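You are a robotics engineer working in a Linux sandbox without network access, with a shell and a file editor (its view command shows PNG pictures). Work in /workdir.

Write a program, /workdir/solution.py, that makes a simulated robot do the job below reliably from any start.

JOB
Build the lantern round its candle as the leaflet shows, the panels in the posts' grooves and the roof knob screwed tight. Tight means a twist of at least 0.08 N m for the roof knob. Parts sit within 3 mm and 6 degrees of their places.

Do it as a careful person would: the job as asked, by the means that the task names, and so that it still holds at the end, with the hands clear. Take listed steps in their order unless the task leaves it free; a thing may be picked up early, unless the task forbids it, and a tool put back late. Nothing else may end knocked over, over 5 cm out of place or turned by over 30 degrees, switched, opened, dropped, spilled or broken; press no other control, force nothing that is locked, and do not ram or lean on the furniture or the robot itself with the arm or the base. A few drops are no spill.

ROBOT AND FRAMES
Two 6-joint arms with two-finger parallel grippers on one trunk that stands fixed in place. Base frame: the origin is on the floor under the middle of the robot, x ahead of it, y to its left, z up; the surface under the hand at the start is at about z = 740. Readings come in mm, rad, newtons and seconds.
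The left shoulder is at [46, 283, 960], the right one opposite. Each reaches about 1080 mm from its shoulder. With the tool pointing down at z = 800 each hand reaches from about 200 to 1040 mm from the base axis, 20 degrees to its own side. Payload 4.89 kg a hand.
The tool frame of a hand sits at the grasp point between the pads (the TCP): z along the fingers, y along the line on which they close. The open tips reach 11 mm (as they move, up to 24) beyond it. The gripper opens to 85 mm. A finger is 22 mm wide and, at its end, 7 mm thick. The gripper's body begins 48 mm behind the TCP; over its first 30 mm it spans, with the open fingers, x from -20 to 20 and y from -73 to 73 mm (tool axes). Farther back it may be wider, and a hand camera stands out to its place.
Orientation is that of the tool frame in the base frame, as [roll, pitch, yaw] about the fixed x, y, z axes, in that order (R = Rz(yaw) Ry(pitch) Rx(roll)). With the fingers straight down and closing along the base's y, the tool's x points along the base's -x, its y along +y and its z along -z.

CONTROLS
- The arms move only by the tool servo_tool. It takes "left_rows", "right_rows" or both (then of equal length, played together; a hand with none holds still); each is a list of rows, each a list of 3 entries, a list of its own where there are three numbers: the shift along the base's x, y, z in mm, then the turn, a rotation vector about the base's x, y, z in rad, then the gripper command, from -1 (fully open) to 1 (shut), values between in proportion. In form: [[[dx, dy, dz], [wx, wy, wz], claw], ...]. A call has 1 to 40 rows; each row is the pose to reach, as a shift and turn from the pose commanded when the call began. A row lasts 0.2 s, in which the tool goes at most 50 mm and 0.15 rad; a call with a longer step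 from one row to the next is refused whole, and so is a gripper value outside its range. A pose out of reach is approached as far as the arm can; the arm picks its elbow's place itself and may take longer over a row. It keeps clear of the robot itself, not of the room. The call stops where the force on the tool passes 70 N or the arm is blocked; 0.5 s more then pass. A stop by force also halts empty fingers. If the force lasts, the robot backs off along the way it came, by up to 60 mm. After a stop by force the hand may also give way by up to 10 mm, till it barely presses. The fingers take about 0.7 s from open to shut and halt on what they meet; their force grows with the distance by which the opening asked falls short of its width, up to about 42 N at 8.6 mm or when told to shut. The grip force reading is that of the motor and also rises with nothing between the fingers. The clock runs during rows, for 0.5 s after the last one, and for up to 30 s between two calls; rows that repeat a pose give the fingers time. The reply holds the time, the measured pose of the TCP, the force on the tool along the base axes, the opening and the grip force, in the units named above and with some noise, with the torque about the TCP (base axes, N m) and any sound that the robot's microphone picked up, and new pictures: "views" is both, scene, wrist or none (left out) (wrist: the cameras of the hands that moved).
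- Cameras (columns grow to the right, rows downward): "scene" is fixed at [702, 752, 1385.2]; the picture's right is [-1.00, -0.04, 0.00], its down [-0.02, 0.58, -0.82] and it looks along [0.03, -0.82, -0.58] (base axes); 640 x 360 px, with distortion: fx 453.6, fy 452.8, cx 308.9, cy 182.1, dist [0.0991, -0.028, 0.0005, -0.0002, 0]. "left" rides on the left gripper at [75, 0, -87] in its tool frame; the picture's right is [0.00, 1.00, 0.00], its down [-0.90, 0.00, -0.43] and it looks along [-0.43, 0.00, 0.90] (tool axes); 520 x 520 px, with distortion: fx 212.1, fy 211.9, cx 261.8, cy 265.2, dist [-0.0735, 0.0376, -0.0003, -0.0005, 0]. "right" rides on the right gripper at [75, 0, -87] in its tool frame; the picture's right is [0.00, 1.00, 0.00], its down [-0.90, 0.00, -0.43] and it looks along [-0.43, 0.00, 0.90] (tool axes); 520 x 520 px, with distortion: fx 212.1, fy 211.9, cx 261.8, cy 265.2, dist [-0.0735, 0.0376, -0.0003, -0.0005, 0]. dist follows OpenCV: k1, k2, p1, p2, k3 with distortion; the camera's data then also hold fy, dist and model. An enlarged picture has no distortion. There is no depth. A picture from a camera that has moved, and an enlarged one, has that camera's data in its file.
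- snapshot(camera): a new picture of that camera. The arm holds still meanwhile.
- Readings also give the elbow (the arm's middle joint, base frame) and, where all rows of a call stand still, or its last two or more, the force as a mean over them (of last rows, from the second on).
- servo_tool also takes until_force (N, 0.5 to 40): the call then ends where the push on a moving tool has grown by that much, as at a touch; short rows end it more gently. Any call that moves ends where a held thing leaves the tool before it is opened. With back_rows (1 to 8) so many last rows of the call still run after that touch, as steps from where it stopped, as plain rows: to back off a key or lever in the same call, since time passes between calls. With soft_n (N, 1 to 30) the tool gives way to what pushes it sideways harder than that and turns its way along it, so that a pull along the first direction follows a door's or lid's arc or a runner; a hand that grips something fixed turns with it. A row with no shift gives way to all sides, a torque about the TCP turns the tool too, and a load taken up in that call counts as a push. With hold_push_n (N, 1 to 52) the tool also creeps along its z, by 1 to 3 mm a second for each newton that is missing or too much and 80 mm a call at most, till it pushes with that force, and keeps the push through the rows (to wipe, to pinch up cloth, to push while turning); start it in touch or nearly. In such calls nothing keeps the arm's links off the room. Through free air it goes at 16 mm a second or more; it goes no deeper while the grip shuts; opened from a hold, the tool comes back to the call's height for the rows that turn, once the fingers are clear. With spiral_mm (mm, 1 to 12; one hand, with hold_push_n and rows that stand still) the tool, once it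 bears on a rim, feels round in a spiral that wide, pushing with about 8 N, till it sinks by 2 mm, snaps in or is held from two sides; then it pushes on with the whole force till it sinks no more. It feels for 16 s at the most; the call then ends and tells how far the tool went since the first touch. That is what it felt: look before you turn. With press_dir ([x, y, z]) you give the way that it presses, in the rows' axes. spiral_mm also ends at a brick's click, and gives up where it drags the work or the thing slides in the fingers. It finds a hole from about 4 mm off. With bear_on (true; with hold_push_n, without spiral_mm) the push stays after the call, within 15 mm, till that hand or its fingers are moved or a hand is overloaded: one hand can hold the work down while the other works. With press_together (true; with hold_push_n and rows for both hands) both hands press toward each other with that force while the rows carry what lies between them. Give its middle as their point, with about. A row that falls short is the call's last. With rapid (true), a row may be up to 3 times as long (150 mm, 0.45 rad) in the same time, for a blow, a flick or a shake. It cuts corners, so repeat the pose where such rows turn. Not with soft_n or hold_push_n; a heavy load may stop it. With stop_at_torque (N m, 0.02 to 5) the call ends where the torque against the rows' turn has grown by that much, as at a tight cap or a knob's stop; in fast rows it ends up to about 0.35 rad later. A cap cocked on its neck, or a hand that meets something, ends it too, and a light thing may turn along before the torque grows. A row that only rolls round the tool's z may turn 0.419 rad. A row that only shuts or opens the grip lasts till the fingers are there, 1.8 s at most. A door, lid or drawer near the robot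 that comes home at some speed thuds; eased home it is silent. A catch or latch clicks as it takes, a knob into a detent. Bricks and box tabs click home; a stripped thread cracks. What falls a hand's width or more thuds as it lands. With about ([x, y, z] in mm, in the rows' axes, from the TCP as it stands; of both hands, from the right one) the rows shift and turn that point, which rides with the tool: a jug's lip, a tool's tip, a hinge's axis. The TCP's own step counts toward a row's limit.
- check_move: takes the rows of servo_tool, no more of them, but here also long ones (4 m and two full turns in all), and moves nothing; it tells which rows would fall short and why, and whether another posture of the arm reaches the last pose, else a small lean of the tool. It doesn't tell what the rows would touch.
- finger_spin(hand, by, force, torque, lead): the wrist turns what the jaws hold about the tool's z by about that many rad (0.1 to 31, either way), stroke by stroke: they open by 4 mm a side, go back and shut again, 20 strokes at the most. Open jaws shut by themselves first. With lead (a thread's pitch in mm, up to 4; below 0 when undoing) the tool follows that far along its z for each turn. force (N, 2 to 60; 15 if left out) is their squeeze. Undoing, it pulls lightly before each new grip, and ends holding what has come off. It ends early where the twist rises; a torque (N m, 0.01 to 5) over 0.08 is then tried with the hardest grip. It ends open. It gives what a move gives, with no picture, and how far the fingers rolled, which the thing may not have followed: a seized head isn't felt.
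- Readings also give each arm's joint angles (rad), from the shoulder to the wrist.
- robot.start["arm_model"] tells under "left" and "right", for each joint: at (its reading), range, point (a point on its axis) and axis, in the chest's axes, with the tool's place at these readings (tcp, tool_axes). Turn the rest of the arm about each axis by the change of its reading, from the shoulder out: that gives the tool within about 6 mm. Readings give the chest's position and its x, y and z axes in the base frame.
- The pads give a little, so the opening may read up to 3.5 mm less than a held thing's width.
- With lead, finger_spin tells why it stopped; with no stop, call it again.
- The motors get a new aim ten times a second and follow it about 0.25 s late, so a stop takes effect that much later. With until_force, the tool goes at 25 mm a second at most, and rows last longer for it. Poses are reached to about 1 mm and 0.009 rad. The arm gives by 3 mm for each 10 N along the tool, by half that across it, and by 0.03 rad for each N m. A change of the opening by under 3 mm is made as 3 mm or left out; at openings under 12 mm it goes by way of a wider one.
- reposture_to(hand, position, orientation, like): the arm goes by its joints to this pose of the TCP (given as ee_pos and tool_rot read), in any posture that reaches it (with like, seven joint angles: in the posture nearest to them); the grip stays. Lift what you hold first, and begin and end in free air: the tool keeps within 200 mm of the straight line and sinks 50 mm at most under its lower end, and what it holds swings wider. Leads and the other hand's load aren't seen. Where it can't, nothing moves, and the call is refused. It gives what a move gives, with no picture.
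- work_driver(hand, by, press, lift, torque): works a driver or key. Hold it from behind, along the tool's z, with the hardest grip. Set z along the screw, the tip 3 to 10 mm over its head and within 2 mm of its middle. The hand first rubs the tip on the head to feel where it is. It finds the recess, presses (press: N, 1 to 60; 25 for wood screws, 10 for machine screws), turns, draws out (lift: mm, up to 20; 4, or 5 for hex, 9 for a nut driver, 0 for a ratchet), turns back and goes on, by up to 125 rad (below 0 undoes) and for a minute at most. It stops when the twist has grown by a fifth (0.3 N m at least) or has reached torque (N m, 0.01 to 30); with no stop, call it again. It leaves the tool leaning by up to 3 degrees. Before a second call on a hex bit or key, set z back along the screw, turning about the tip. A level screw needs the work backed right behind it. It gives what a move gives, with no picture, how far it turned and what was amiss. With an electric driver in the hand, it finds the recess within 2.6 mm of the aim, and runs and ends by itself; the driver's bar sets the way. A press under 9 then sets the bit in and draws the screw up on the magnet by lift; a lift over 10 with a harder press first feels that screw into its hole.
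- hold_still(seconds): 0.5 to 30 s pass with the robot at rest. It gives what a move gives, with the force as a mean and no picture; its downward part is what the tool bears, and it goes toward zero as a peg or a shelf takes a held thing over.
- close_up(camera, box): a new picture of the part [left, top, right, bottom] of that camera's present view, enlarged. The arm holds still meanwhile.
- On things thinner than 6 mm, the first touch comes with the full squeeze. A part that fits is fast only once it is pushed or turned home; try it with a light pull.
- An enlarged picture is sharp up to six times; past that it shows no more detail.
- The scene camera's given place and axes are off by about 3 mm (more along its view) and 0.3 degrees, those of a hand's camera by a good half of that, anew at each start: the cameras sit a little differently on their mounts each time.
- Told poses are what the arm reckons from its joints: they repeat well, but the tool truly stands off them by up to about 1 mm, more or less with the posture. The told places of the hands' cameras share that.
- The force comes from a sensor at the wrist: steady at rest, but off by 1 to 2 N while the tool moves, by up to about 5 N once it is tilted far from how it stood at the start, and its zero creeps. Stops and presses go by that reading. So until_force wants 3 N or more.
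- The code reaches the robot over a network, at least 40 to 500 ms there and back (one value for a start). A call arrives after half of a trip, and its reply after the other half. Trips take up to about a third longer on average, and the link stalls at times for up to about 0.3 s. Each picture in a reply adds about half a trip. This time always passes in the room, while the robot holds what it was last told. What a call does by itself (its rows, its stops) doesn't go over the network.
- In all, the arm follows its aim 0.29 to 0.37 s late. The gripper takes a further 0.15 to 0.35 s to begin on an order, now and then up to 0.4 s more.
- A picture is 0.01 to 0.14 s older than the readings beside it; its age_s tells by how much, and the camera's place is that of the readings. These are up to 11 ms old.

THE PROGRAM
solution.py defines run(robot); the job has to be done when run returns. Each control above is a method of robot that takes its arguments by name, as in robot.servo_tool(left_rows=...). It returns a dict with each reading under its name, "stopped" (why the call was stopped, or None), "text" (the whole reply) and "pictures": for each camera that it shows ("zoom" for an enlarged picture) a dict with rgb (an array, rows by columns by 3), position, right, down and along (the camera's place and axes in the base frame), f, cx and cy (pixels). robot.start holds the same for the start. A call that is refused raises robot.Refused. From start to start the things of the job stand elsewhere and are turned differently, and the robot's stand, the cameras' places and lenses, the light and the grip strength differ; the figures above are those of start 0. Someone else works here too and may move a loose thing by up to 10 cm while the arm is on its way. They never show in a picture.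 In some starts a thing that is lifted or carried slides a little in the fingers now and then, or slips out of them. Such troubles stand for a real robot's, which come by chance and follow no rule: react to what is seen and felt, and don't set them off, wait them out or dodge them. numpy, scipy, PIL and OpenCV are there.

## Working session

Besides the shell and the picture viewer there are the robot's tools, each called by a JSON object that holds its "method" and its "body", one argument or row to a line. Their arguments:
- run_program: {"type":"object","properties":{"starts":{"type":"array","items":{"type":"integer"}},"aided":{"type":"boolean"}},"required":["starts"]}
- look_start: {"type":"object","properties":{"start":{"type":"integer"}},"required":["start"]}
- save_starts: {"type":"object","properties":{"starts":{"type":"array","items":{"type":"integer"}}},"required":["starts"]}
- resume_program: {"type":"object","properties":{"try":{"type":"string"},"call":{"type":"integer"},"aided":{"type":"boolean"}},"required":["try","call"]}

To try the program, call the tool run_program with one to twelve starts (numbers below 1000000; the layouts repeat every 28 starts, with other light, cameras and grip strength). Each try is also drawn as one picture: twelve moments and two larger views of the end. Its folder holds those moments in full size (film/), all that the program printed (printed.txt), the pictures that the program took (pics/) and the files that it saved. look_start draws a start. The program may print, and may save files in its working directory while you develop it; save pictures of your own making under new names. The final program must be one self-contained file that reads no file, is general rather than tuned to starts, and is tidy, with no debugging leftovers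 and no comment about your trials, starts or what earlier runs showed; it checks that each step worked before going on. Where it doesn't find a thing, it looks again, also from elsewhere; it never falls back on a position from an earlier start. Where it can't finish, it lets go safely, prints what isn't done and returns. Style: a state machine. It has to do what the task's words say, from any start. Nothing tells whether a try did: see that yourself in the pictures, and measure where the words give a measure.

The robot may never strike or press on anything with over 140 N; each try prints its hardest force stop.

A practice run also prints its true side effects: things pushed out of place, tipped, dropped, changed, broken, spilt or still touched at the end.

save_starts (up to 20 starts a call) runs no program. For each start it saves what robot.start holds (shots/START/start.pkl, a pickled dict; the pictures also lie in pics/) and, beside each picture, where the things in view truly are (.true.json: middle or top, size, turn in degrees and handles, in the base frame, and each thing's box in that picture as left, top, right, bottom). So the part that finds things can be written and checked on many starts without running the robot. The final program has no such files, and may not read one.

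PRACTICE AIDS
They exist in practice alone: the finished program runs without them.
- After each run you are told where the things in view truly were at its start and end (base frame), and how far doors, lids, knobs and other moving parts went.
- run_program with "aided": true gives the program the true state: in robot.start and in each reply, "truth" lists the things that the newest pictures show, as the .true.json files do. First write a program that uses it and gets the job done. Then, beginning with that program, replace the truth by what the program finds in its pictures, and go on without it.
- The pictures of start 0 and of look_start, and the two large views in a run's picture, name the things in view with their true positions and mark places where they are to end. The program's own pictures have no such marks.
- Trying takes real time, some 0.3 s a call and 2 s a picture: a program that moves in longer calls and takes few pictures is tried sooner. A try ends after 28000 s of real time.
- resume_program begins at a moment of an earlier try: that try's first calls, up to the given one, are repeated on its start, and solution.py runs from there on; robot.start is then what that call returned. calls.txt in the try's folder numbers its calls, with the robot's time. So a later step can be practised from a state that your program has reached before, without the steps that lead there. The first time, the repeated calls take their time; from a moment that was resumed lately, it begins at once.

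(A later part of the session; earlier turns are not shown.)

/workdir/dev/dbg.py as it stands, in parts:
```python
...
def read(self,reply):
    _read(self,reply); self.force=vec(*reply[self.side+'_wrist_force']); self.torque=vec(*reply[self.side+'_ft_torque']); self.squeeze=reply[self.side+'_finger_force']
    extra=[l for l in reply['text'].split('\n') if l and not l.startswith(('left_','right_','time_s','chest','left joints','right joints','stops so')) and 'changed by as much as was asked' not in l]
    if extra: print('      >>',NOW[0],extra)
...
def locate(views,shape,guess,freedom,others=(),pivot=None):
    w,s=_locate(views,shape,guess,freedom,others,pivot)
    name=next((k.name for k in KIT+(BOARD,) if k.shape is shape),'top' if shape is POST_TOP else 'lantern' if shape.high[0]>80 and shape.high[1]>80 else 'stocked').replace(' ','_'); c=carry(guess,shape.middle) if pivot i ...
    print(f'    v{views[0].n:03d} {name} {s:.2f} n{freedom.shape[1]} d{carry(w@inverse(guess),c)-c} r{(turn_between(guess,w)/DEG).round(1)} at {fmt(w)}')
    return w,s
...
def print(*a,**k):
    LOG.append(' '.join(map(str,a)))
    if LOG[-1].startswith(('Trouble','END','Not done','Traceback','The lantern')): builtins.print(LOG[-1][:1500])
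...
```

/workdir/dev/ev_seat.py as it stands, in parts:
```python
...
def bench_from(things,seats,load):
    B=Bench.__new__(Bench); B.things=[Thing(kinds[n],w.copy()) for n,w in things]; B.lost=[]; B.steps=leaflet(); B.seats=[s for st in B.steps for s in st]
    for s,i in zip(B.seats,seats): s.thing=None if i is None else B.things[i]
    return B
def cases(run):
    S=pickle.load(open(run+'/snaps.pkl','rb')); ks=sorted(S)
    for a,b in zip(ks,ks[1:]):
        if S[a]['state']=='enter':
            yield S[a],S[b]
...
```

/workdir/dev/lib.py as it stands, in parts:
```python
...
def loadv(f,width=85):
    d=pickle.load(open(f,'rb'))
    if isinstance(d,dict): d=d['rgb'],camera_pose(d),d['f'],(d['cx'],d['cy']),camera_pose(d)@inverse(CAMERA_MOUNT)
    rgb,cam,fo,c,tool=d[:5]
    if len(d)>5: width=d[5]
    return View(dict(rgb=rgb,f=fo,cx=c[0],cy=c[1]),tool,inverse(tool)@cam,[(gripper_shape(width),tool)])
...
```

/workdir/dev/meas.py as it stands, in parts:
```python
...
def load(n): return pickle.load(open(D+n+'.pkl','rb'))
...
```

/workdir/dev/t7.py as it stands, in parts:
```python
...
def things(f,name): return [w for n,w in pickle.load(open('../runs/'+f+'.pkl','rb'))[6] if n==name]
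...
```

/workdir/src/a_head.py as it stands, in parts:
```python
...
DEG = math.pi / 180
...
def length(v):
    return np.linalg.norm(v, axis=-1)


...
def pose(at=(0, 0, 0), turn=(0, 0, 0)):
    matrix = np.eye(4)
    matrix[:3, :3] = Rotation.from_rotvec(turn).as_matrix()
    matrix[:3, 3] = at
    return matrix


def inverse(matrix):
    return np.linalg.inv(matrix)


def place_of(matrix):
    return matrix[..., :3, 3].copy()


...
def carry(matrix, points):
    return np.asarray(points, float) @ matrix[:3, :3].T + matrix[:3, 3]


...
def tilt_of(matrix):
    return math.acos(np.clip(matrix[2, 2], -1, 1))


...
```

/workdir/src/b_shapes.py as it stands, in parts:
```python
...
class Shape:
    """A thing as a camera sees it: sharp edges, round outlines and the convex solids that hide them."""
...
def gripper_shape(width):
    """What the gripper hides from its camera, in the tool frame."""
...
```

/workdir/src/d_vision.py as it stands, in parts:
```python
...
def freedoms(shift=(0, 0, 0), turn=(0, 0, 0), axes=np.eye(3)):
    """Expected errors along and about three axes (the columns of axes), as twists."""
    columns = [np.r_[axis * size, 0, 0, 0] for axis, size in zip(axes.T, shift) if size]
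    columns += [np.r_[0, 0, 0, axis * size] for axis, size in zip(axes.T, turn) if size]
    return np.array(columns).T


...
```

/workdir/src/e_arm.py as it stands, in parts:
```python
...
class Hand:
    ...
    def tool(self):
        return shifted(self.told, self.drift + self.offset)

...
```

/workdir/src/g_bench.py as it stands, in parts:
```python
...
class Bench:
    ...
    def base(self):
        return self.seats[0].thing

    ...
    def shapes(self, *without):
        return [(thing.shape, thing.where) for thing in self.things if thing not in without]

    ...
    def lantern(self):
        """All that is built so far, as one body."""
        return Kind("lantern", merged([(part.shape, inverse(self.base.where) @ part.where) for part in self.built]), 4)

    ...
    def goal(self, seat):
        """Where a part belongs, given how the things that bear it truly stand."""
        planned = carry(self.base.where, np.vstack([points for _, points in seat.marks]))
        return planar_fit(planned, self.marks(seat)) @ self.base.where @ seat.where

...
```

View /workdir/pics/m1.png

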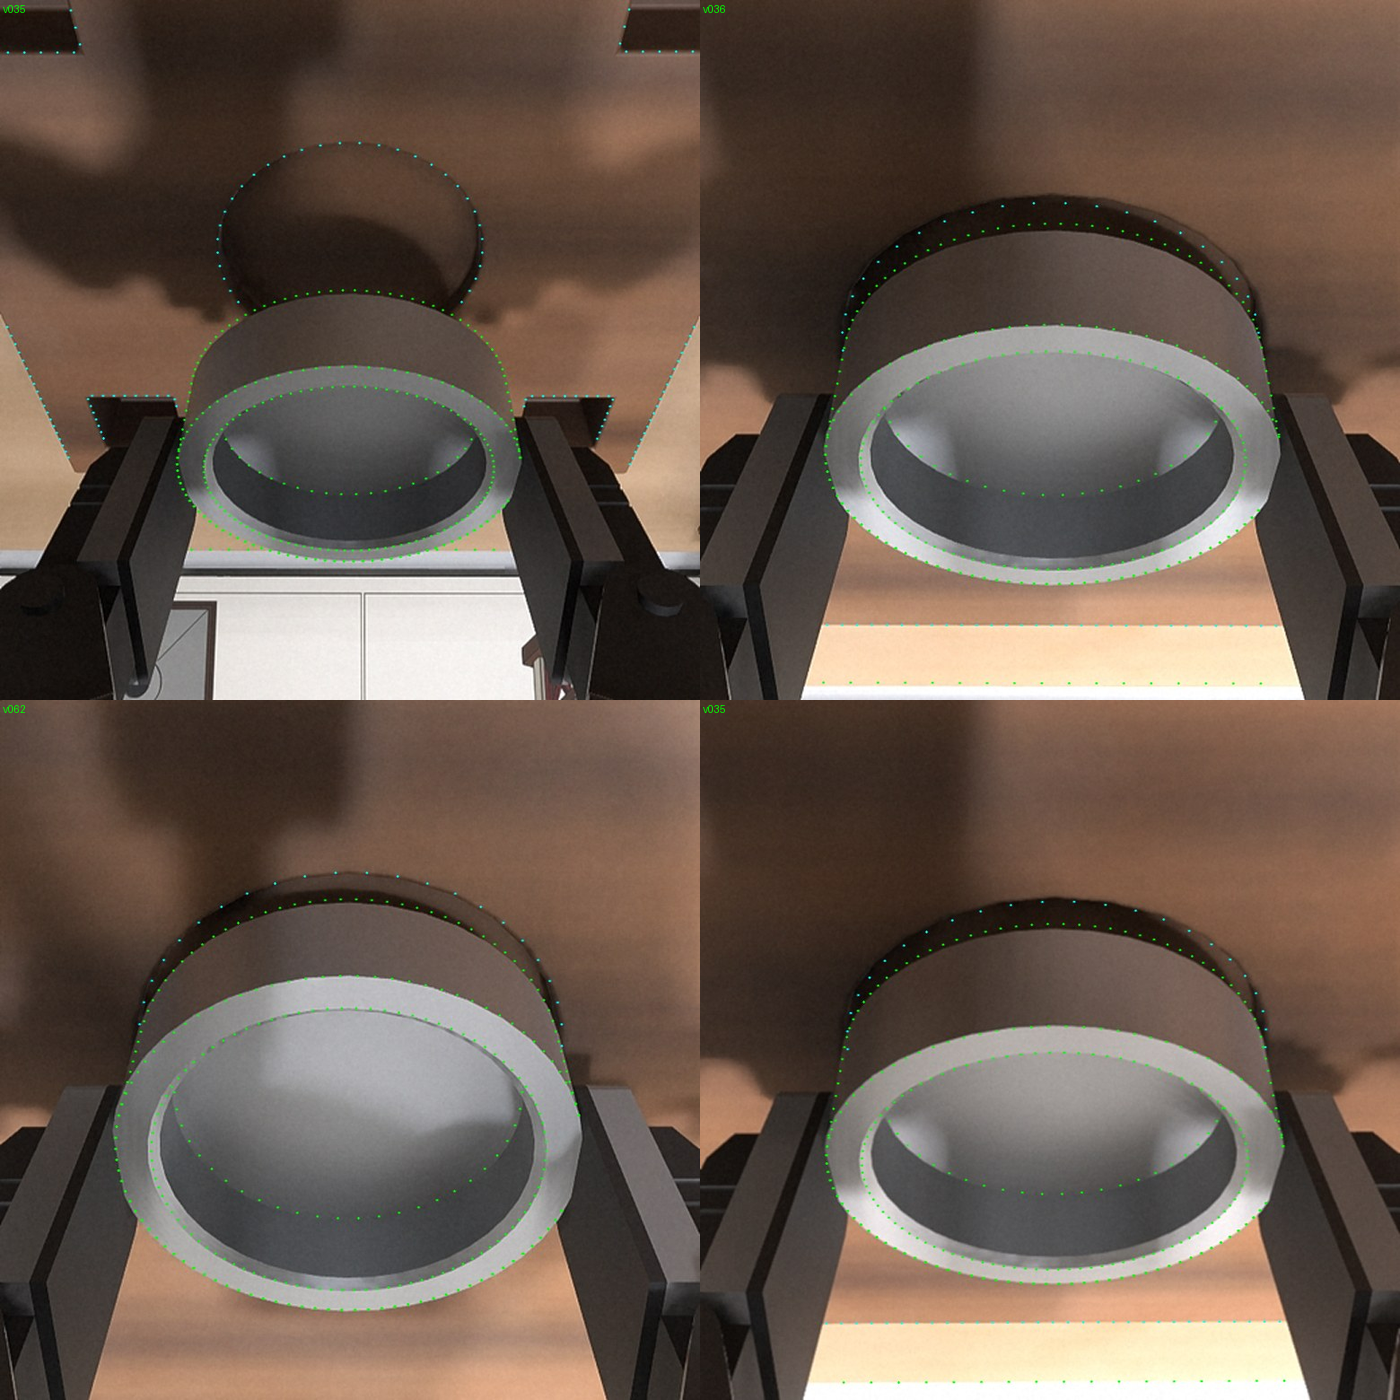

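```bash
cd /workdir; cat > dev/ev2.py <<'EOF'
exec(open('/workdir/dev/ev_seat.py').read().split("if __name__")[0])
def local(shape,where,marks,radius):
    near=lambda p: length(carry(where,p)[:,None]-marks).min(axis=1)<radius
    s=Shape(shape.solids,[],shape.spacing,shape.rounds); 
    out=shape.outline
    def outline(eye):
        p,t=out(eye); k=near(p); return p[k],t[k]
    s.outline=outline; return s
for run in sorted(sum([glob.glob('/workdir/runs/'+a) for a in sys.argv[2:]],[])):
    for a,b in cases(run):
        n=a['npic']+1
        if a['things'][a['part']][0] not in sys.argv[1].split(','): continue
        d=pickle.load(open(f'{run}/v{n:03d}.pkl','rb')); view=loadv(f'{run}/v{n:03d}.pkl'); view.blockers=[(gripper_shape(round(d[5])),view.tool)]
        B=bench_from(a['things'],a['seats'],None); part=B.things[a['part']]; part.where=d[6][a['part']][1]; seat=B.seats[a['seat']]
        marks=B.marks(seat); mid=marks.mean(axis=0); base0=B.base.where; ref=b['things'][a['part']][1]; g=B.goal(seat)
        S=pickle.load(open(run+'/snaps.pkl','rb')); nxt=[S[k] for k in sorted(S) if k>a['ncall'] and S[k]['state'] in('release','tighten')][0]
        fin=place_of(nxt['things'][a['part']][1]-g)
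        txt=f"{run[-2:]} {n} {part.kind.name[:5]} {b['state'][:3]} lean{tilt_of(view.tool@pose(turn=math.pi*Y))/DEG:3.0f} in{place_of(ref-g)[:2]} fin{fin}"
        L=B.lantern.shape
        for name,sh,fr in ('xy',L,freedoms((.7,.7,0))),('xyz',L,freedoms((.7,.7,.5))),('loc',local(L,base0,marks,30),freedoms((.7,.7,0))):
            w,s=locate([view],sh,base0,fr,B.shapes(*B.built),mid); txt+=f' {name}{place_of(w-base0)[:2+(name=="xyz")]}{s:.2f}'
        print(txt,flush=True)
EOF
python3 dev/ev2.py dish '022*' > /tmp/e1.txt & python3 dev/ev2.py dish '023*' > /tmp/e2.txt; wait; cat /tmp/e1.txt /tmp/e2.txt
```

```text
56 36 dish low lean  0 in[-0.26  0.78] fin[-0.26  0.78  0.18] xy[-0.25  0.46]0.94 xyz[-0.18  0.47 -0.21]0.94 loc[-0.25  0.46]0.94
59 35 dish low lean  0 in[0.42 0.3 ] fin[ 0.36  0.3  -0.14] xy[-0.03  0.25]1.00 xyz[ 0.01  0.26 -0.12]1.00 loc[-0.03  0.25]1.00
65 35 dish low lean  0 in[0.01 0.84] fin[ 0.03  0.84 -0.1 ] xy[-0.09  0.61]1.00 xyz[-0.06  0.62 -0.06]1.00 loc[-0.09  0.61]1.00
71 37 dish low lean  0 in[0.17 0.92] fin[0.17 0.92 0.13] xy[-0.11  0.36]0.79 xyz[-0.03  0.39 -0.24]0.85 loc[-0.11  0.36]0.79
73 39 dish low lean  0 in[-0.73 -0.1 ] fin[-0.7  -0.05 -0.01] xy[-0.46  0.08]0.76 xyz[-0.43  0.08 -0.09]0.76 loc[-0.46  0.08]0.76
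78 36 dish low lean  1 in[-0.06  0.61] fin[-0.08  0.66 -0.09] xy[-0.09  0.44]0.89 xyz[-0.05  0.44 -0.13]0.89 loc[-0.09  0.44]0.89
80 37 dish low lean  1 in[-0.39  0.28] fin[-0.39  0.28 -0.49] xy[-0.22  0.28]0.95 xyz[-0.22  0.31 -0.03]0.95 loc[-0.22  0.28]0.95
83 35 dish low lean  0 in[-0.44  0.33] fin[-0.44  0.33 -0.57] xy[-0.43  0.03]0.92 xyz[-0.01  0.5  -0.26]0.88 loc[-0.43  0.03]0.92
84 35 dish low lean  0 in[0.13 0.74] fin[ 0.13  0.84 -0.1 ] xy[-0.11  0.69]0.93 xyz[-0.08  0.69 -0.07]0.93 loc[-0.11  0.69]0.93
85 35 dish low lean  0 in[-0.67  0.68] fin[-0.77  0.68  0.06] xy[-0.59  0.55]0.95 xyz[-0.51  0.57 -0.3 ]0.94 loc[-0.59  0.55]0.95
86 35 dish low lean  0 in[-0.24  0.36] fin[-0.24  0.36  0.26] xy[-0.32  0.15]0.95 xyz[-0.25  0.15 -0.22]0.95 loc[-0.32  0.15]0.95
87 36 dish low lean  1 in[0.17 0.05] fin[ 0.17  0.05 -0.29] xy[-0.05 -0.  ]0.90 xyz[-0.02  0.01 -0.1 ]0.95 loc[-0.05 -0.  ]0.90
88 36 dish low lean  0 in[-0.12  0.19] fin[-0.12  0.19  0.15] xy[-0.44  0.36]0.88 xyz[-0.36  0.37 -0.24]0.88 loc[-0.44  0.36]0.88
89 36 dish rec lean 20 in[58.52 -6.74] fin[ 0.11  0.6  -0.36] xy[1.68 0.47]0.78 xyz[-0.38  0.26  0.94]0.94 loc[0.29 0.18]0.96
89 62 dish low lean 10 in[0.1  0.48] fin[ 0.2   0.48 -0.36] xy[0.06 0.09]0.95 xyz[ 0.1   0.11 -0.07]0.96 loc[0.06 0.09]0.95
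90 43 dish low lean  0 in[-0.05 -0.26] fin[-0.15 -0.26  0.81] xy[ 0.15 -0.01]0.83 xyz[ 0.18 -0.01 -0.07]0.83 loc[ 0.15 -0.01]0.83
91 39 dish low lean  0 in[-0.2   0.81] fin[-0.2   0.81 -0.2 ] xy[-0.18  0.56]1.00 xyz[-0.17  0.56 -0.05]1.00 loc[-0.18  0.56]1.00
92 35 dish low lean  0 in[0.46 0.1 ] fin[ 0.48  0.1  -0.05] xy[0.21 0.23]1.00 xyz[ 0.25  0.22 -0.19]1.00 loc[0.21 0.23]1.00
93 37 dish low lean  1 in[-0.46  0.13] fin[-0.46  0.13 -0.66] xy[-0.34  0.11]0.81 xyz[-0.27  0.12 -0.2 ]0.94 loc[-0.34  0.11]0.81
94 35 dish low lean 20 in[0.81 0.27] fin[ 0.81  0.32 -0.32] xy[0.77 0.55]0.74 xyz[-0.28  0.26  0.52]0.95 loc[0.08 0.37]0.88
95 36 dish low lean  0 in[-0.05  0.44] fin[-0.15  0.44 -0.13] xy[-0.14  0.31]0.88 xyz[-0.01  0.41 -0.34]1.00 loc[-0.14  0.31]0.88
```

```bash
cd /workdir; cat > dev/ev3.py <<'EOF'
exec(open('/workdir/dev/ev2.py').read().split("for run in")[0])
res=[]
for run in sorted(sum([glob.glob('/workdir/runs/'+a) for a in sys.argv[2:]],[])):
    for a,b in cases(run):
        n=a['npic']+1
        d=pickle.load(open(f'{run}/v{n:03d}.pkl','rb')); view=loadv(f'{run}/v{n:03d}.pkl'); view.blockers=[(gripper_shape(round(d[5])),view.tool)]
        B=bench_from(a['things'],a['seats'],None); part=B.things[a['part']]; part.where=d[6][a['part']][1]; seat=B.seats[a['seat']]
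        marks=B.marks(seat); mid=marks.mean(axis=0); base0=B.base.where; ref=b['things'][a['part']][1]; g=B.goal(seat)
        L=B.lantern.shape; out={}
        for name,sh,fr in ('old',L,freedoms((.7,.7,0),(0,0,.7/150))),('xy',L,freedoms((.7,.7,0))),('xyz',L,freedoms((.7,.7,.5))),('xyzw',L,freedoms((.7,.7,.5),(0,0,.7/150))),('loc',local(L,base0,marks,30),freedoms((.7,.7,0))):
            w,s=locate([view],sh,base0,fr,B.shapes(*B.built),mid); e=carry(w@inverse(base0),mid)-mid; ray=mid-place_of(view.camera); z=e[2]; e=e-ray*e[2]/ray[2]
            ax=np.c_[np.cross(view.tool[:3,1],Z),view.tool[:3,1]]
            out[name]=(*(e@ax),z,s)
        res.append((run[-2:],n,part.kind.name,a['seat'],b['state'],b['npic']-a['npic'],place_of(ref-g)@ax,out))
pickle.dump(res,open(sys.argv[1],'wb'))
EOF
python3 dev/ev3.py /tmp/r1.pkl '022*' '023_start8[45]' & python3 dev/ev3.py /tmp/r2.pkl '023_start8[6-9]' '023_start9*'; wait
cat > dev/ev3s.py <<'EOF'
import pickle,numpy as np
np.set_printoptions(precision=2,suppress=True,linewidth=190)
R=pickle.load(open('/tmp/r1.pkl','rb'))+pickle.load(open('/tmp/r2.pkl','rb'))
for seat in sorted({r[3] for r in R}):
    G=[r for r in R if r[3]==seat and r[4]=='lower' and r[5]<=(4 if r[2]=='panel' else 1)]
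    print(seat,G[0][2],len(G))
    for m in G[0][7]:
        e=np.array([r[6]-r[7][m][:2] for r in G]); d=np.array([np.subtract(r[7][m],r[7]['old']) for r in G]); s=np.array([r[7][m][3] for r in G]); z=np.array([r[7][m][2] for r in G])
        print(f'   {m:5} in mean{e.mean(0)} sd{e.std(0)} | vs old mean{d[:,:2].mean(0)} sd{d[:,:2].std(0)} max{abs(d[:,:2]).max(0)} z{z.mean():.2f}±{z.std():.2f} sup {s.min():.2f} {s.mean():.2f}')
for r in R:
    if r[4]!='lower' or r[5]>(4 if r[2]=='panel' else 1): print(r[:6],r[6],{k:np.array(v) for k,v in r[7].items()})
EOF
python3 dev/ev3s.py
```

```text
Still running in the background as job /tmp/bash_jobs.1000/04f21ae9d746 (pid 7388).
```

```bash
cat /tmp/bash_jobs.1000/04f21ae9d746/stdout | cut -c1-330; cat /tmp/bash_jobs.1000/04f21ae9d746/stderr
```

```text
1 dish 18
   old   in mean[0.05 0.06] sd[0.18 0.19] | vs old mean[0. 0.] sd[0. 0.] max[0. 0.] z-0.00±0.00 sup 0.74 0.90
   xy    in mean[0.05 0.06] sd[0.18 0.19] | vs old mean[-0.  0.] sd[0. 0.] max[0. 0.] z0.00±0.00 sup 0.74 0.90
   xyz   in mean[0.1  0.04] sd[0.23 0.17] | vs old mean[-0.05  0.02] sd[0.12 0.13] max[0.43 0.47] z-0.12±0.18 sup 0.76 0.93
   xyzw  in mean[0.1  0.04] sd[0.23 0.17] | vs old mean[-0.05  0.02] sd[0.12 0.13] max[0.43 0.47] z-0.12±0.18 sup 0.76 0.93
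   loc   in mean[0.09 0.07] sd[0.24 0.18] | vs old mean[-0.04 -0.01] sd[0.16 0.04] max[0.69 0.18] z0.00±0.00 sup 0.76 0.91
2 candle 20
   old   in mean[0.17 0.04] sd[0.33 0.3 ] | vs old mean[0. 0.] sd[0. 0.] max[0. 0.] z-0.00±0.00 sup 0.87 0.93
   xy    in mean[0.15 0.08] sd[0.33 0.3 ] | vs old mean[ 0.01 -0.04] sd[0.01 0.03] max[0.05 0.1 ] z0.00±0.00 sup 0.82 0.94
   xyz   in mean[0.11 0.09] sd[0.33 0.3 ] | vs old mean[ 0.06 -0.04] sd[0.04 0.03] max[0.14 0.1 ] z0.24±0.17 sup 0.89 0.96
   xyzw  in mean[0.12 0.05] sd[0.33 0.31] | vs old mean[ 0.05 -0.  ] sd[0.03 0.01] max[0.13 0.02] z0.24±0.16 sup 0.87 0.95
   loc   in mean[0.19 0.03] sd[0.33 0.31] | vs old mean[-0.02  0.02] sd[0.02 0.02] max[0.07 0.06] z0.00±0.00 sup 0.89 0.93
3 post 18
   old   in mean[ 0.1  -0.09] sd[0.29 0.24] | vs old mean[0. 0.] sd[0. 0.] max[0. 0.] z0.00±0.00 sup 0.74 0.85
   xy    in mean[ 0.12 -0.12] sd[0.32 0.32] | vs old mean[-0.02  0.02] sd[0.09 0.17] max[0.18 0.36] z0.00±0.00 sup 0.75 0.84
   xyz   in mean[ 0.11 -0.11] sd[0.33 0.29] | vs old mean[-0.02  0.02] sd[0.11 0.16] max[0.22 0.3 ] z0.15±0.44 sup 0.78 0.85
   xyzw  in mean[ 0.09 -0.08] sd[0.29 0.21] | vs old mean[ 0.01 -0.01] sd[0.04 0.06] max[0.1  0.15] z0.14±0.47 sup 0.80 0.86
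   loc   in mean[ 0.07 -0.07] sd[0.26 0.18] | vs old mean[ 0.03 -0.02] sd[0.12 0.13] max[0.27 0.29] z0.00±0.00 sup 0.92 0.96
4 post 18
   old   in mean[ 0.23 -0.08] sd[0.18 0.26] | vs old mean[0. 0.] sd[0. 0.] max[0. 0.] z-0.00±0.00 sup 0.72 0.91
   xy    in mean[ 0.21 -0.09] sd[0.16 0.24] | vs old mean[0.03 0.02] sd[0.11 0.05] max[0.38 0.16] z0.00±0.00 sup 0.71 0.90
   xyz   in mean[ 0.22 -0.09] sd[0.16 0.25] | vs old mean[0.01 0.02] sd[0.11 0.06] max[0.37 0.13] z-0.38±0.43 sup 0.80 0.93
   xyzw  in mean[ 0.29 -0.09] sd[0.19 0.25] | vs old mean[-0.06  0.02] sd[0.07 0.06] max[0.16 0.24] z-0.50±0.51 sup 0.82 0.94
   loc   in mean[ 0.33 -0.06] sd[0.23 0.27] | vs old mean[-0.1  -0.01] sd[0.11 0.14] max[0.27 0.25] z0.00±0.00 sup 0.94 0.98
5 post 19
   old   in mean[ 0.13 -0.05] sd[0.15 0.22] | vs old mean[0. 0.] sd[0. 0.] max[0. 0.] z-0.00±0.00 sup 0.63 0.72
   xy    in mean[ 0.12 -0.04] sd[0.13 0.28] | vs old mean[ 0.01 -0.01] sd[0.06 0.12] max[0.15 0.23] z0.00±0.00 sup 0.64 0.72
   xyz   in mean[0.17 0.17] sd[0.14 0.27] | vs old mean[-0.04 -0.21] sd[0.08 0.18] max[0.15 0.51] z-1.08±0.68 sup 0.69 0.77
   xyzw  in mean[0.16 0.15] sd[0.16 0.22] | vs old mean[-0.03 -0.19] sd[0.03 0.14] max[0.09 0.51] z-1.10±0.69 sup 0.69 0.78
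   loc   in mean[0.03 0.14] sd[0.17 0.21] | vs old mean[ 0.1  -0.18] sd[0.07 0.17] max[0.19 0.46] z0.00±0.00 sup 0.86 0.94
6 post 18
   old   in mean[ 0.12 -0.03] sd[0.24 0.23] | vs old mean[0. 0.] sd[0. 0.] max[0. 0.] z-0.00±0.00 sup 0.76 0.81
   xy    in mean[ 0.16 -0.04] sd[0.26 0.24] | vs old mean[-0.04  0.02] sd[0.1  0.22] max[0.17 0.42] z0.00±0.00 sup 0.75 0.80
   xyz   in mean[ 0.18 -0.01] sd[0.27 0.29] | vs old mean[-0.06 -0.02] sd[0.12 0.31] max[0.31 0.61] z-0.56±0.43 sup 0.77 0.82
   xyzw  in mean[0.16 0.05] sd[0.25 0.21] | vs old mean[-0.04 -0.08] sd[0.05 0.12] max[0.12 0.28] z-0.51±0.41 sup 0.78 0.83
   loc   in mean[0.   0.18] sd[0.31 0.23] | vs old mean[ 0.11 -0.21] sd[0.23 0.23] max[0.93 0.59] z0.00±0.00 sup 0.85 0.93
7 panel 20
   old   in mean[ 0.7  -0.21] sd[0.57 0.43] | vs old mean[0. 0.] sd[0. 0.] max[0. 0.] z-0.00±0.00 sup 0.78 0.86
   xy    in mean[ 0.75 -0.22] sd[0.57 0.44] | vs old mean[-0.05  0.01] sd[0.04 0.01] max[0.13 0.04] z0.00±0.00 sup 0.78 0.86
   xyz   in mean[ 0.68 -0.16] sd[0.55 0.43] | vs old mean[ 0.01 -0.05] sd[0.05 0.05] max[0.15 0.18] z0.31±0.29 sup 0.78 0.86
   xyzw  in mean[ 0.66 -0.16] sd[0.56 0.43] | vs old mean[ 0.04 -0.06] sd[0.04 0.05] max[0.11 0.18] z0.30±0.29 sup 0.78 0.86
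   loc   in mean[ 0.48 -0.26] sd[0.57 0.42] | vs old mean[0.21 0.05] sd[0.14 0.08] max[0.55 0.16] z0.00±0.00 sup 0.85 0.93
8 panel 20
   old   in mean[0.78 0.16] sd[1.06 0.63] | vs old mean[0. 0.] sd[0. 0.] max[0. 0.] z-0.00±0.00 sup 0.82 0.88
   xy    in mean[0.82 0.16] sd[1.08 0.64] | vs old mean[-0.04  0.  ] sd[0.09 0.04] max[0.2 0.1] z0.00±0.00 sup 0.82 0.88
   xyz   in mean[0.75 0.14] sd[1.06 0.63] | vs old mean[0.03 0.02] sd[0.1  0.04] max[0.23 0.1 ] z0.29±0.27 sup 0.82 0.88
   xyzw  in mean[0.73 0.15] sd[1.06 0.63] | vs old mean[0.05 0.01] sd[0.06 0.05] max[0.17 0.1 ] z0.27±0.28 sup 0.82 0.88
   loc   in mean[0.75 0.12] sd[1.03 0.62] | vs old mean[0.04 0.05] sd[0.19 0.07] max[0.39 0.18] z0.00±0.00 sup 0.78 0.89
9 panel 20
   old   in mean[ 0.5  -0.28] sd[0.42 0.5 ] | vs old mean[0. 0.] sd[0. 0.] max[0. 0.] z0.00±0.00 sup 0.79 0.88
   xy    in mean[ 0.52 -0.27] sd[0.41 0.5 ] | vs old mean[-0.02 -0.  ] sd[0.05 0.01] max[0.13 0.03] z0.00±0.00 sup 0.78 0.88
   xyz   in mean[ 0.48 -0.32] sd[0.42 0.5 ] | vs old mean[0.02 0.05] sd[0.07 0.08] max[0.13 0.21] z0.31±0.50 sup 0.83 0.89
   xyzw  in mean[ 0.49 -0.32] sd[0.42 0.5 ] | vs old mean[0.01 0.05] sd[0.04 0.08] max[0.13 0.2 ] z0.31±0.51 sup 0.83 0.89
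   loc   in mean[ 0.36 -0.21] sd[0.48 0.5 ] | vs old mean[ 0.15 -0.07] sd[0.18 0.14] max[0.5 0.4] z0.00±0.00 sup 0.81 0.92
10 panel 20
   old   in mean[0.61 0.19] sd[0.83 0.51] | vs old mean[0. 0.] sd[0. 0.] max[0. 0.] z0.00±0.00 sup 0.79 0.87
   xy    in mean[0.55 0.2 ] sd[0.82 0.51] | vs old mean[ 0.06 -0.01] sd[0.06 0.01] max[0.28 0.03] z0.00±0.00 sup 0.79 0.87
   xyz   in mean[0.49 0.29] sd[0.83 0.51] | vs old mean[ 0.12 -0.1 ] sd[0.08 0.08] max[0.31 0.31] z0.33±0.28 sup 0.79 0.87
   xyzw  in mean[0.55 0.28] sd[0.84 0.51] | vs old mean[ 0.06 -0.09] sd[0.06 0.09] max[0.16 0.31] z0.34±0.30 sup 0.80 0.87
   loc   in mean[0.68 0.33] sd[0.83 0.5 ] | vs old mean[-0.07 -0.14] sd[0.1  0.16] max[0.37 0.39] z0.00±0.00 sup 0.63 0.86
11 top frame 18
   old   in mean[ 0.08 -0.04] sd[0.29 0.31] | vs old mean[0. 0.] sd[0. 0.] max[0. 0.] z0.00±0.00 sup 0.80 0.86
   xy    in mean[ 0.08 -0.04] sd[0.29 0.31] | vs old mean[-0. -0.] sd[0.02 0.02] max[0.06 0.04] z0.00±0.00 sup 0.80 0.86
   xyz   in mean[ 0.39 -0.23] sd[0.43 0.42] | vs old mean[-0.32  0.19] sd[0.36 0.21] max[1.45 0.88] z-0.43±0.48 sup 0.81 0.87
   xyzw  in mean[ 0.39 -0.24] sd[0.44 0.43] | vs old mean[-0.31  0.19] sd[0.36 0.23] max[1.44 0.93] z-0.43±0.48 sup 0.80 0.87
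   loc   in mean[-0.09  0.47] sd[0.52 0.43] | vs old mean[ 0.17 -0.51] sd[0.49 0.35] max[1.42 1.  ] z0.00±0.00 sup 0.68 0.87
12 roof 20
   old   in mean[ 0.2  -0.09] sd[0.35 0.31] | vs old mean[0. 0.] sd[0. 0.] max[0. 0.] z-0.00±0.00 sup 0.89 0.95
   xy    in mean[ 0.2  -0.09] sd[0.35 0.32] | vs old mean[-0. -0.] sd[0.01 0.03] max[0.06 0.09] z0.00±0.00 sup 0.87 0.95
   xyz   in mean[-0.02 -0.05] sd[0.38 0.34] | vs old mean[ 0.23 -0.05] sd[0.16 0.07] max[0.51 0.25] z0.41±0.27 sup 0.87 0.94
   xyzw  in mean[-0.02 -0.05] sd[0.37 0.32] | vs old mean[ 0.22 -0.04] sd[0.13 0.06] max[0.53 0.23] z0.40±0.25 sup 0.89 0.94
   loc   in mean[ 0.28 -0.05] sd[0.41 0.35] | vs old mean[-0.08 -0.04] sd[0.22 0.18] max[0.56 0.34] z0.00±0.00 sup 0.00 0.00
13 dome 20
   old   in mean[ 0.13 -0.09] sd[0.28 0.25] | vs old mean[0. 0.] sd[0. 0.] max[0. 0.] z-0.00±0.00 sup 0.70 0.84
   xy    in mean[ 0.14 -0.09] sd[0.28 0.26] | vs old mean[-0. -0.] sd[0.01 0.02] max[0.05 0.06] z0.00±0.00 sup 0.70 0.84
   xyz   in mean[ 0.26 -0.09] sd[0.27 0.26] | vs old mean[-0.12 -0.  ] sd[0.05 0.03] max[0.21 0.09] z-0.40±0.14 sup 0.75 0.87
   xyzw  in mean[ 0.25 -0.09] sd[0.27 0.26] | vs old mean[-0.12 -0.  ] sd[0.05 0.03] max[0.19 0.07] z-0.40±0.14 sup 0.74 0.86
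   loc   in mean[ 0.15 -0.07] sd[0.32 0.25] | vs old mean[-0.01 -0.02] sd[0.24 0.23] max[0.54 0.42] z0.00±0.00 sup 0.00 0.00
14 knob 20
   old   in mean[-0.03  0.11] sd[0.26 0.28] | vs old mean[0. 0.] sd[0. 0.] max[0. 0.] z0.00±0.00 sup 0.65 0.73
   xy    in mean[-0.11  0.12] sd[0.34 0.28] | vs old mean[ 0.08 -0.01] sd[0.21 0.02] max[0.6  0.04] z0.00±0.00 sup 0.67 0.72
   xyz   in mean[-0.18  0.12] sd[0.34 0.28] | vs old mean[ 0.15 -0.01] sd[0.21 0.02] max[0.62 0.06] z0.29±0.26 sup 0.65 0.72
   xyzw  in mean[-0.16  0.12] sd[0.33 0.28] | vs old mean[ 0.14 -0.01] sd[0.18 0.01] max[0.62 0.03] z0.30±0.24 sup 0.65 0.73
   loc   in mean[-0.1   0.25] sd[0.44 0.39] | vs old mean[ 0.08 -0.14] sd[0.33 0.21] max[0.72 0.42] z0.00±0.00 sup 0.00 0.20
('56', 62, 'post', 4, 'lower', 2) [0.72 0.29] {'old': array([0.18, 0.04, 0.  , 0.91]), 'xy': array([0.13, 0.02, 0.  , 0.85]), 'xyz': array([0.14, 0.02, 0.18, 0.87]), 'xyzw': array([0.22, 0.05, 0.36, 0.9 ]), 'loc': array([ 0.26, -0.01,  0.  ,  0.97])}
('65', 35, 'dish', 1, 'lower', 2) [0.01 0.84] {'old': array([-0.08,  0.62,  0.  ,  1.  ]), 'xy': array([-0.08,  0.62,  0.  ,  1.  ]), 'xyz': array([-0.1 ,  0.62, -0.06,  1.  ]), 'xyzw': array([-0.1 ,  0.62, -0.06,  1.  ]), 'loc': array([-0.08,  0.62,  0.  ,  1.  ])}
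('71', 37, 'dish', 1, 'lower', 2) [0.17 0.92] {'old': array([-0.12,  0.36,  0.  ,  0.79]), 'xy': array([-0.11,  0.36,  0.  ,  0.79]), 'xyz': array([-0.18,  0.4 , -0.24,  0.85]), 'xyzw': array([-0.18,  0.4 , -0.24,  0.85]), 'loc': array([-0.11,  0.36,  0.  ,  0.79])}
('73', 65, 'post', 4, 'lower', 2) [ 0.63 -0.06] {'old': array([0.19, 0.27, 0.  , 0.96]), 'xy': array([0.19, 0.27, 0.  , 0.96]), 'xyz': array([ 0.18,  0.27, -0.05,  0.96]), 'xyzw': array([ 0.18,  0.27, -0.05,  0.96]), 'loc': array([0.16, 0.24, 0.  , 0.98])}
('80', 73, 'post', 6, 'lower', 2) [-0.03 -0.32] {'old': array([-0.18, -0.24,  0.  ,  0.81]), 'xy': array([-0.39,  0.15,  0.  ,  0.81]), 'xyz': array([-0.4 ,  0.2 , -0.26,  0.82]), 'xyzw': array([-0.24, -0.02, -0.29,  0.8 ]), 'loc': array([-0.16, -0.45,  0.  ,  1.  ])}
('80', 84, 'post', 3, 'lower', 2) [0.51 0.24] {'old': array([ 0.4 , -0.05,  0.  ,  0.84]), 'xy': array([ 0.34, -0.18,  0.  ,  0.84]), 'xyz': array([ 0.35, -0.2 , -0.09,  0.83]), 'xyzw': array([ 0.4 , -0.09, -0.09,  0.83]), 'loc': array([0.5 , 0.44, 0.  , 0.99])}
('83', 67, 'post', 5, 'lower', 4) [-0.02  0.34] {'old': array([-0.19,  0.24,  0.  ,  0.74]), 'xy': array([-0.23,  0.17,  0.  ,  0.74]), 'xyz': array([-0.28,  0.04, -0.92,  0.77]), 'xyzw': array([-0.26,  0.07, -0.81,  0.79]), 'loc': array([-0.19,  0.12,  0.  ,  0.91])}
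('86', 70, 'post', 6, 'recover', 22) [ 2.15 -0.03] {'old': array([0.98, 0.87, 0.  , 0.7 ]), 'xy': array([ 0.21, -0.11,  0.  ,  0.67]), 'xyz': array([ 0.16, -0.41, -1.76,  0.87]), 'xyzw': array([ 0.2 , -0.38, -1.75,  0.88]), 'loc': array([ 0.08, -0.78,  0.  ,  0.87])}
('86', 96, 'post', 6, 'lower', 8) [ 0.42 -0.61] {'old': array([0.63, 0.49, 0.  , 0.72]), 'xy': array([-0.12, -0.51,  0.  ,  0.69]), 'xyz': array([-0.14, -0.77, -1.7 ,  0.94]), 'xyzw': array([-0.09, -0.69, -1.66,  0.91]), 'loc': array([-0.2 , -1.07,  0.  ,  0.87])}
('89', 36, 'dish', 1, 'recover', 22) [58.54 -6.6 ] {'old': array([ 1.64, -0.28,  0.  ,  0.77]), 'xy': array([1.68, 0.47, 0.  , 0.78]), 'xyz': array([0.72, 0.26, 0.94, 0.94]), 'xyzw': array([0.72, 0.26, 0.94, 0.94]), 'loc': array([0.29, 0.18, 0.  , 0.96])}
('89', 151, 'panel', 10, 'lower', 5) [1.15 0.93] {'old': array([-1.36,  0.07,  0.  ,  0.62]), 'xy': array([-1.71,  0.14,  0.  ,  0.6 ]), 'xyz': array([-1.78,  0.21, -0.28,  0.61]), 'xyzw': array([-0.9 , -0.21,  1.1 ,  0.64]), 'loc': array([-1.18, -0.3 ,  0.  ,  0.56])}
('89', 197, 'top frame', 11, 'lower', 2) [0.42 0.34] {'old': array([0.3 , 0.03, 0.  , 0.84]), 'xy': array([0.29, 0.02, 0.  , 0.84]), 'xyz': array([ 0.26,  0.03, -0.04,  0.84]), 'xyzw': array([ 0.29,  0.03, -0.02,  0.84]), 'loc': array([-0.24, -0.39,  0.  ,  0.88])}
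('93', 82, 'post', 3, 'lower', 3) [0.27 0.13] {'old': array([0.41, 0.04, 0.  , 0.81]), 'xy': array([ 0.47, -0.07,  0.  ,  0.81]), 'xyz': array([ 0.49, -0.11,  0.3 ,  0.8 ]), 'xyzw': array([ 0.43, -0.01,  0.26,  0.82]), 'loc': array([ 0.5 , -0.16,  0.  ,  0.89])}
('93', 150, 'top frame', 11, 'lower', 2) [ 0.46 -0.23] {'old': array([0.24, 0.09, 0.  , 0.86]), 'xy': array([0.22, 0.07, 0.  , 0.86]), 'xyz': array([ 0.15,  0.11, -0.09,  0.86]), 'xyzw': array([ 0.17,  0.13, -0.09,  0.86]), 'loc': array([ 0.46, -0.65,  0.  ,  0.82])}
```

```bash
cd /workdir; python3 - <<'EOF'
import pickle,numpy as np
np.set_printoptions(precision=2,suppress=True,linewidth=190)
R=pickle.load(open('/tmp/r1.pkl','rb'))+pickle.load(open('/tmp/r2.pkl','rb'))
for r in sorted(R,key=lambda r:r[3]):
    o,z,l=(np.array(r[7][k]) for k in('old','xyzw','loc'))
    if np.linalg.norm((z-o)[:2])>0.35 or z[3]-o[3]>0.09: print(r[0],r[1],r[2],r[3],r[4],r[5],'gain %.2f'%(z[3]-o[3]),'dev',(z-o)[:3],'in-old',r[6]-o[:2],'in-z',r[6]-z[:2],'loc-old',(l-o)[:2])
EOF
```

```text
83 35 dish 1 lower 1 gain -0.04 dev [ 0.26  0.47 -0.26] in-old [-0.01  0.29] in-z [-0.27 -0.17] loc-old [ 0. -0.]
89 36 dish 1 recover 22 gain 0.17 dev [-0.92  0.54  0.94] in-old [56.9  -6.33] in-z [57.82 -6.86] loc-old [-1.36  0.46]
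93 37 dish 1 lower 1 gain 0.13 dev [-0.06  0.02 -0.2 ] in-old [-0.12  0.03] in-z [-0.06  0.01] loc-old [0. 0.]
94 35 dish 1 lower 1 gain 0.21 dev [-0.43 -0.28  0.52] in-old [ 0.04 -0.28] in-z [ 0.47 -0.  ] loc-old [-0.69 -0.18]
95 36 dish 1 lower 1 gain 0.19 dev [-0.09  0.1  -0.34] in-old [0.08 0.13] in-z [0.18 0.03] loc-old [-0.  0.]
59 61 post 4 lower 1 gain 0.12 dev [ 0.07  0.24 -1.37] in-old [0.59 0.19] in-z [ 0.53 -0.04] loc-old [-0.11 -0.07]
86 61 post 4 lower 1 gain 0.10 dev [-0.16  0.02 -1.07] in-old [ 0.27 -0.13] in-z [ 0.43 -0.15] loc-old [-0.27  0.16]
94 61 post 4 lower 1 gain 0.22 dev [-0.14 -0.03 -1.45] in-old [0.06 0.08] in-z [0.19 0.12] loc-old [-0.24  0.15]
73 56 post 5 lower 1 gain 0.13 dev [-0.04 -0.42 -1.7 ] in-old [ 0.01 -0.11] in-z [0.05 0.3 ] loc-old [ 0.13 -0.32]
86 52 post 5 lower 1 gain 0.17 dev [-0.09 -0.35 -2.39] in-old [ 0.04 -0.08] in-z [0.13 0.26] loc-old [ 0.16 -0.12]
90 60 post 5 lower 1 gain 0.05 dev [-0.08 -0.51 -1.62] in-old [ 0.08 -0.39] in-z [0.16 0.12] loc-old [ 0.13 -0.11]
93 54 post 5 lower 1 gain 0.26 dev [-0.08 -0.29 -2.28] in-old [ 0.17 -0.01] in-z [0.25 0.28] loc-old [ 0.19 -0.36]
94 52 post 5 lower 1 gain 0.12 dev [-0.05 -0.17 -2.14] in-old [ 0.3  -0.49] in-z [ 0.36 -0.33] loc-old [ 0.18 -0.31]
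84 70 post 6 lower 1 gain 0.09 dev [-0.11 -0.28 -1.12] in-old [ 0.13 -0.08] in-z [0.24 0.21] loc-old [-0.04 -0.59]
86 70 post 6 recover 22 gain 0.18 dev [-0.78 -1.25 -1.75] in-old [ 1.17 -0.9 ] in-z [1.95 0.34] loc-old [-0.9  -1.65]
86 96 post 6 lower 8 gain 0.19 dev [-0.72 -1.18 -1.66] in-old [-0.2  -1.11] in-z [0.51 0.08] loc-old [-0.83 -1.56]
92 79 post 6 lower 1 gain 0.11 dev [-0.12 -0.19 -1.18] in-old [ 0.31 -0.37] in-z [ 0.43 -0.18] loc-old [ 0.05 -0.47]
89 151 panel 10 lower 5 gain 0.02 dev [ 0.46 -0.28  1.1 ] in-old [2.51 0.86] in-z [2.05 1.14] loc-old [ 0.18 -0.37]
56 137 top frame 11 lower 1 gain 0.03 dev [-1.44  0.93 -1.98] in-old [ 0.01 -0.56] in-z [ 1.44 -1.49] loc-old [-0.24 -0.55]
59 135 top frame 11 lower 1 gain 0.00 dev [ 0.33 -0.2   0.41] in-old [-0.36  0.26] in-z [-0.69  0.46] loc-old [0.37 0.09]
65 146 top frame 11 lower 1 gain 0.02 dev [-0.3   0.19 -0.41] in-old [ 0.24 -0.06] in-z [ 0.54 -0.25] loc-old [ 0.4 -1. ]
78 136 top frame 11 lower 1 gain 0.00 dev [-0.56  0.35 -0.73] in-old [-0.38  0.28] in-z [ 0.18 -0.07] loc-old [ 0.02 -0.66]
80 141 top frame 11 lower 1 gain -0.00 dev [-0.32  0.23 -0.57] in-old [ 0.24 -0.41] in-z [ 0.56 -0.65] loc-old [ 0.61 -0.67]
83 144 top frame 11 lower 1 gain -0.00 dev [-0.32  0.19 -0.44] in-old [0.12 0.15] in-z [ 0.44 -0.03] loc-old [ 0.26 -0.7 ]
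88 136 top frame 11 lower 1 gain 0.00 dev [-0.35  0.23 -0.48] in-old [0.17 0.32] in-z [0.52 0.1 ] loc-old [-1.42  0.41]
90 143 top frame 11 lower 1 gain 0.01 dev [-0.53  0.31 -0.69] in-old [0.14 0.48] in-z [0.67 0.17] loc-old [ 0.01 -0.55]
92 135 top frame 11 lower 1 gain 0.02 dev [-0.48  0.27 -0.72] in-old [-0.55 -0.16] in-z [-0.07 -0.43] loc-old [-0.08 -0.41]
95 136 top frame 11 lower 1 gain 0.04 dev [-0.57  0.34 -0.76] in-old [0.03 0.03] in-z [ 0.6 -0.3] loc-old [ 0.17 -0.76]
56 145 roof 12 lower 1 gain 0.02 dev [ 0.38 -0.02  0.68] in-old [-0.05 -0.73] in-z [-0.43 -0.71] loc-old [-0.25 -0.07]
65 154 roof 12 lower 1 gain -0.04 dev [ 0.41 -0.11  0.73] in-old [0.53 0.28] in-z [0.12 0.38] loc-old [-0.19  0.22]
84 150 roof 12 lower 1 gain -0.06 dev [ 0.53 -0.23  0.95] in-old [ 0.18 -0.1 ] in-z [-0.34  0.13] loc-old [-0.27 -0.18]
94 143 roof 12 lower 1 gain -0.05 dev [ 0.36 -0.13  0.66] in-old [ 0.13 -0.52] in-z [-0.24 -0.38] loc-old [-0.18  0.11]
71 154 dome 13 lower 1 gain 0.13 dev [-0.15 -0.07 -0.4 ] in-old [-0.53 -0.01] in-z [-0.39  0.06] loc-old [-0.05  0.42]
88 161 knob 14 lower 1 gain 0.02 dev [ 0.58 -0.02  0.73] in-old [ 0.04 -0.1 ] in-z [-0.54 -0.08] loc-old [-0.1  -0.27]
93 177 knob 14 lower 1 gain 0.02 dev [ 0.62 -0.03  0.97] in-old [-0.1 -0.2] in-z [-0.72 -0.18] loc-old [0.03 0.21]
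```

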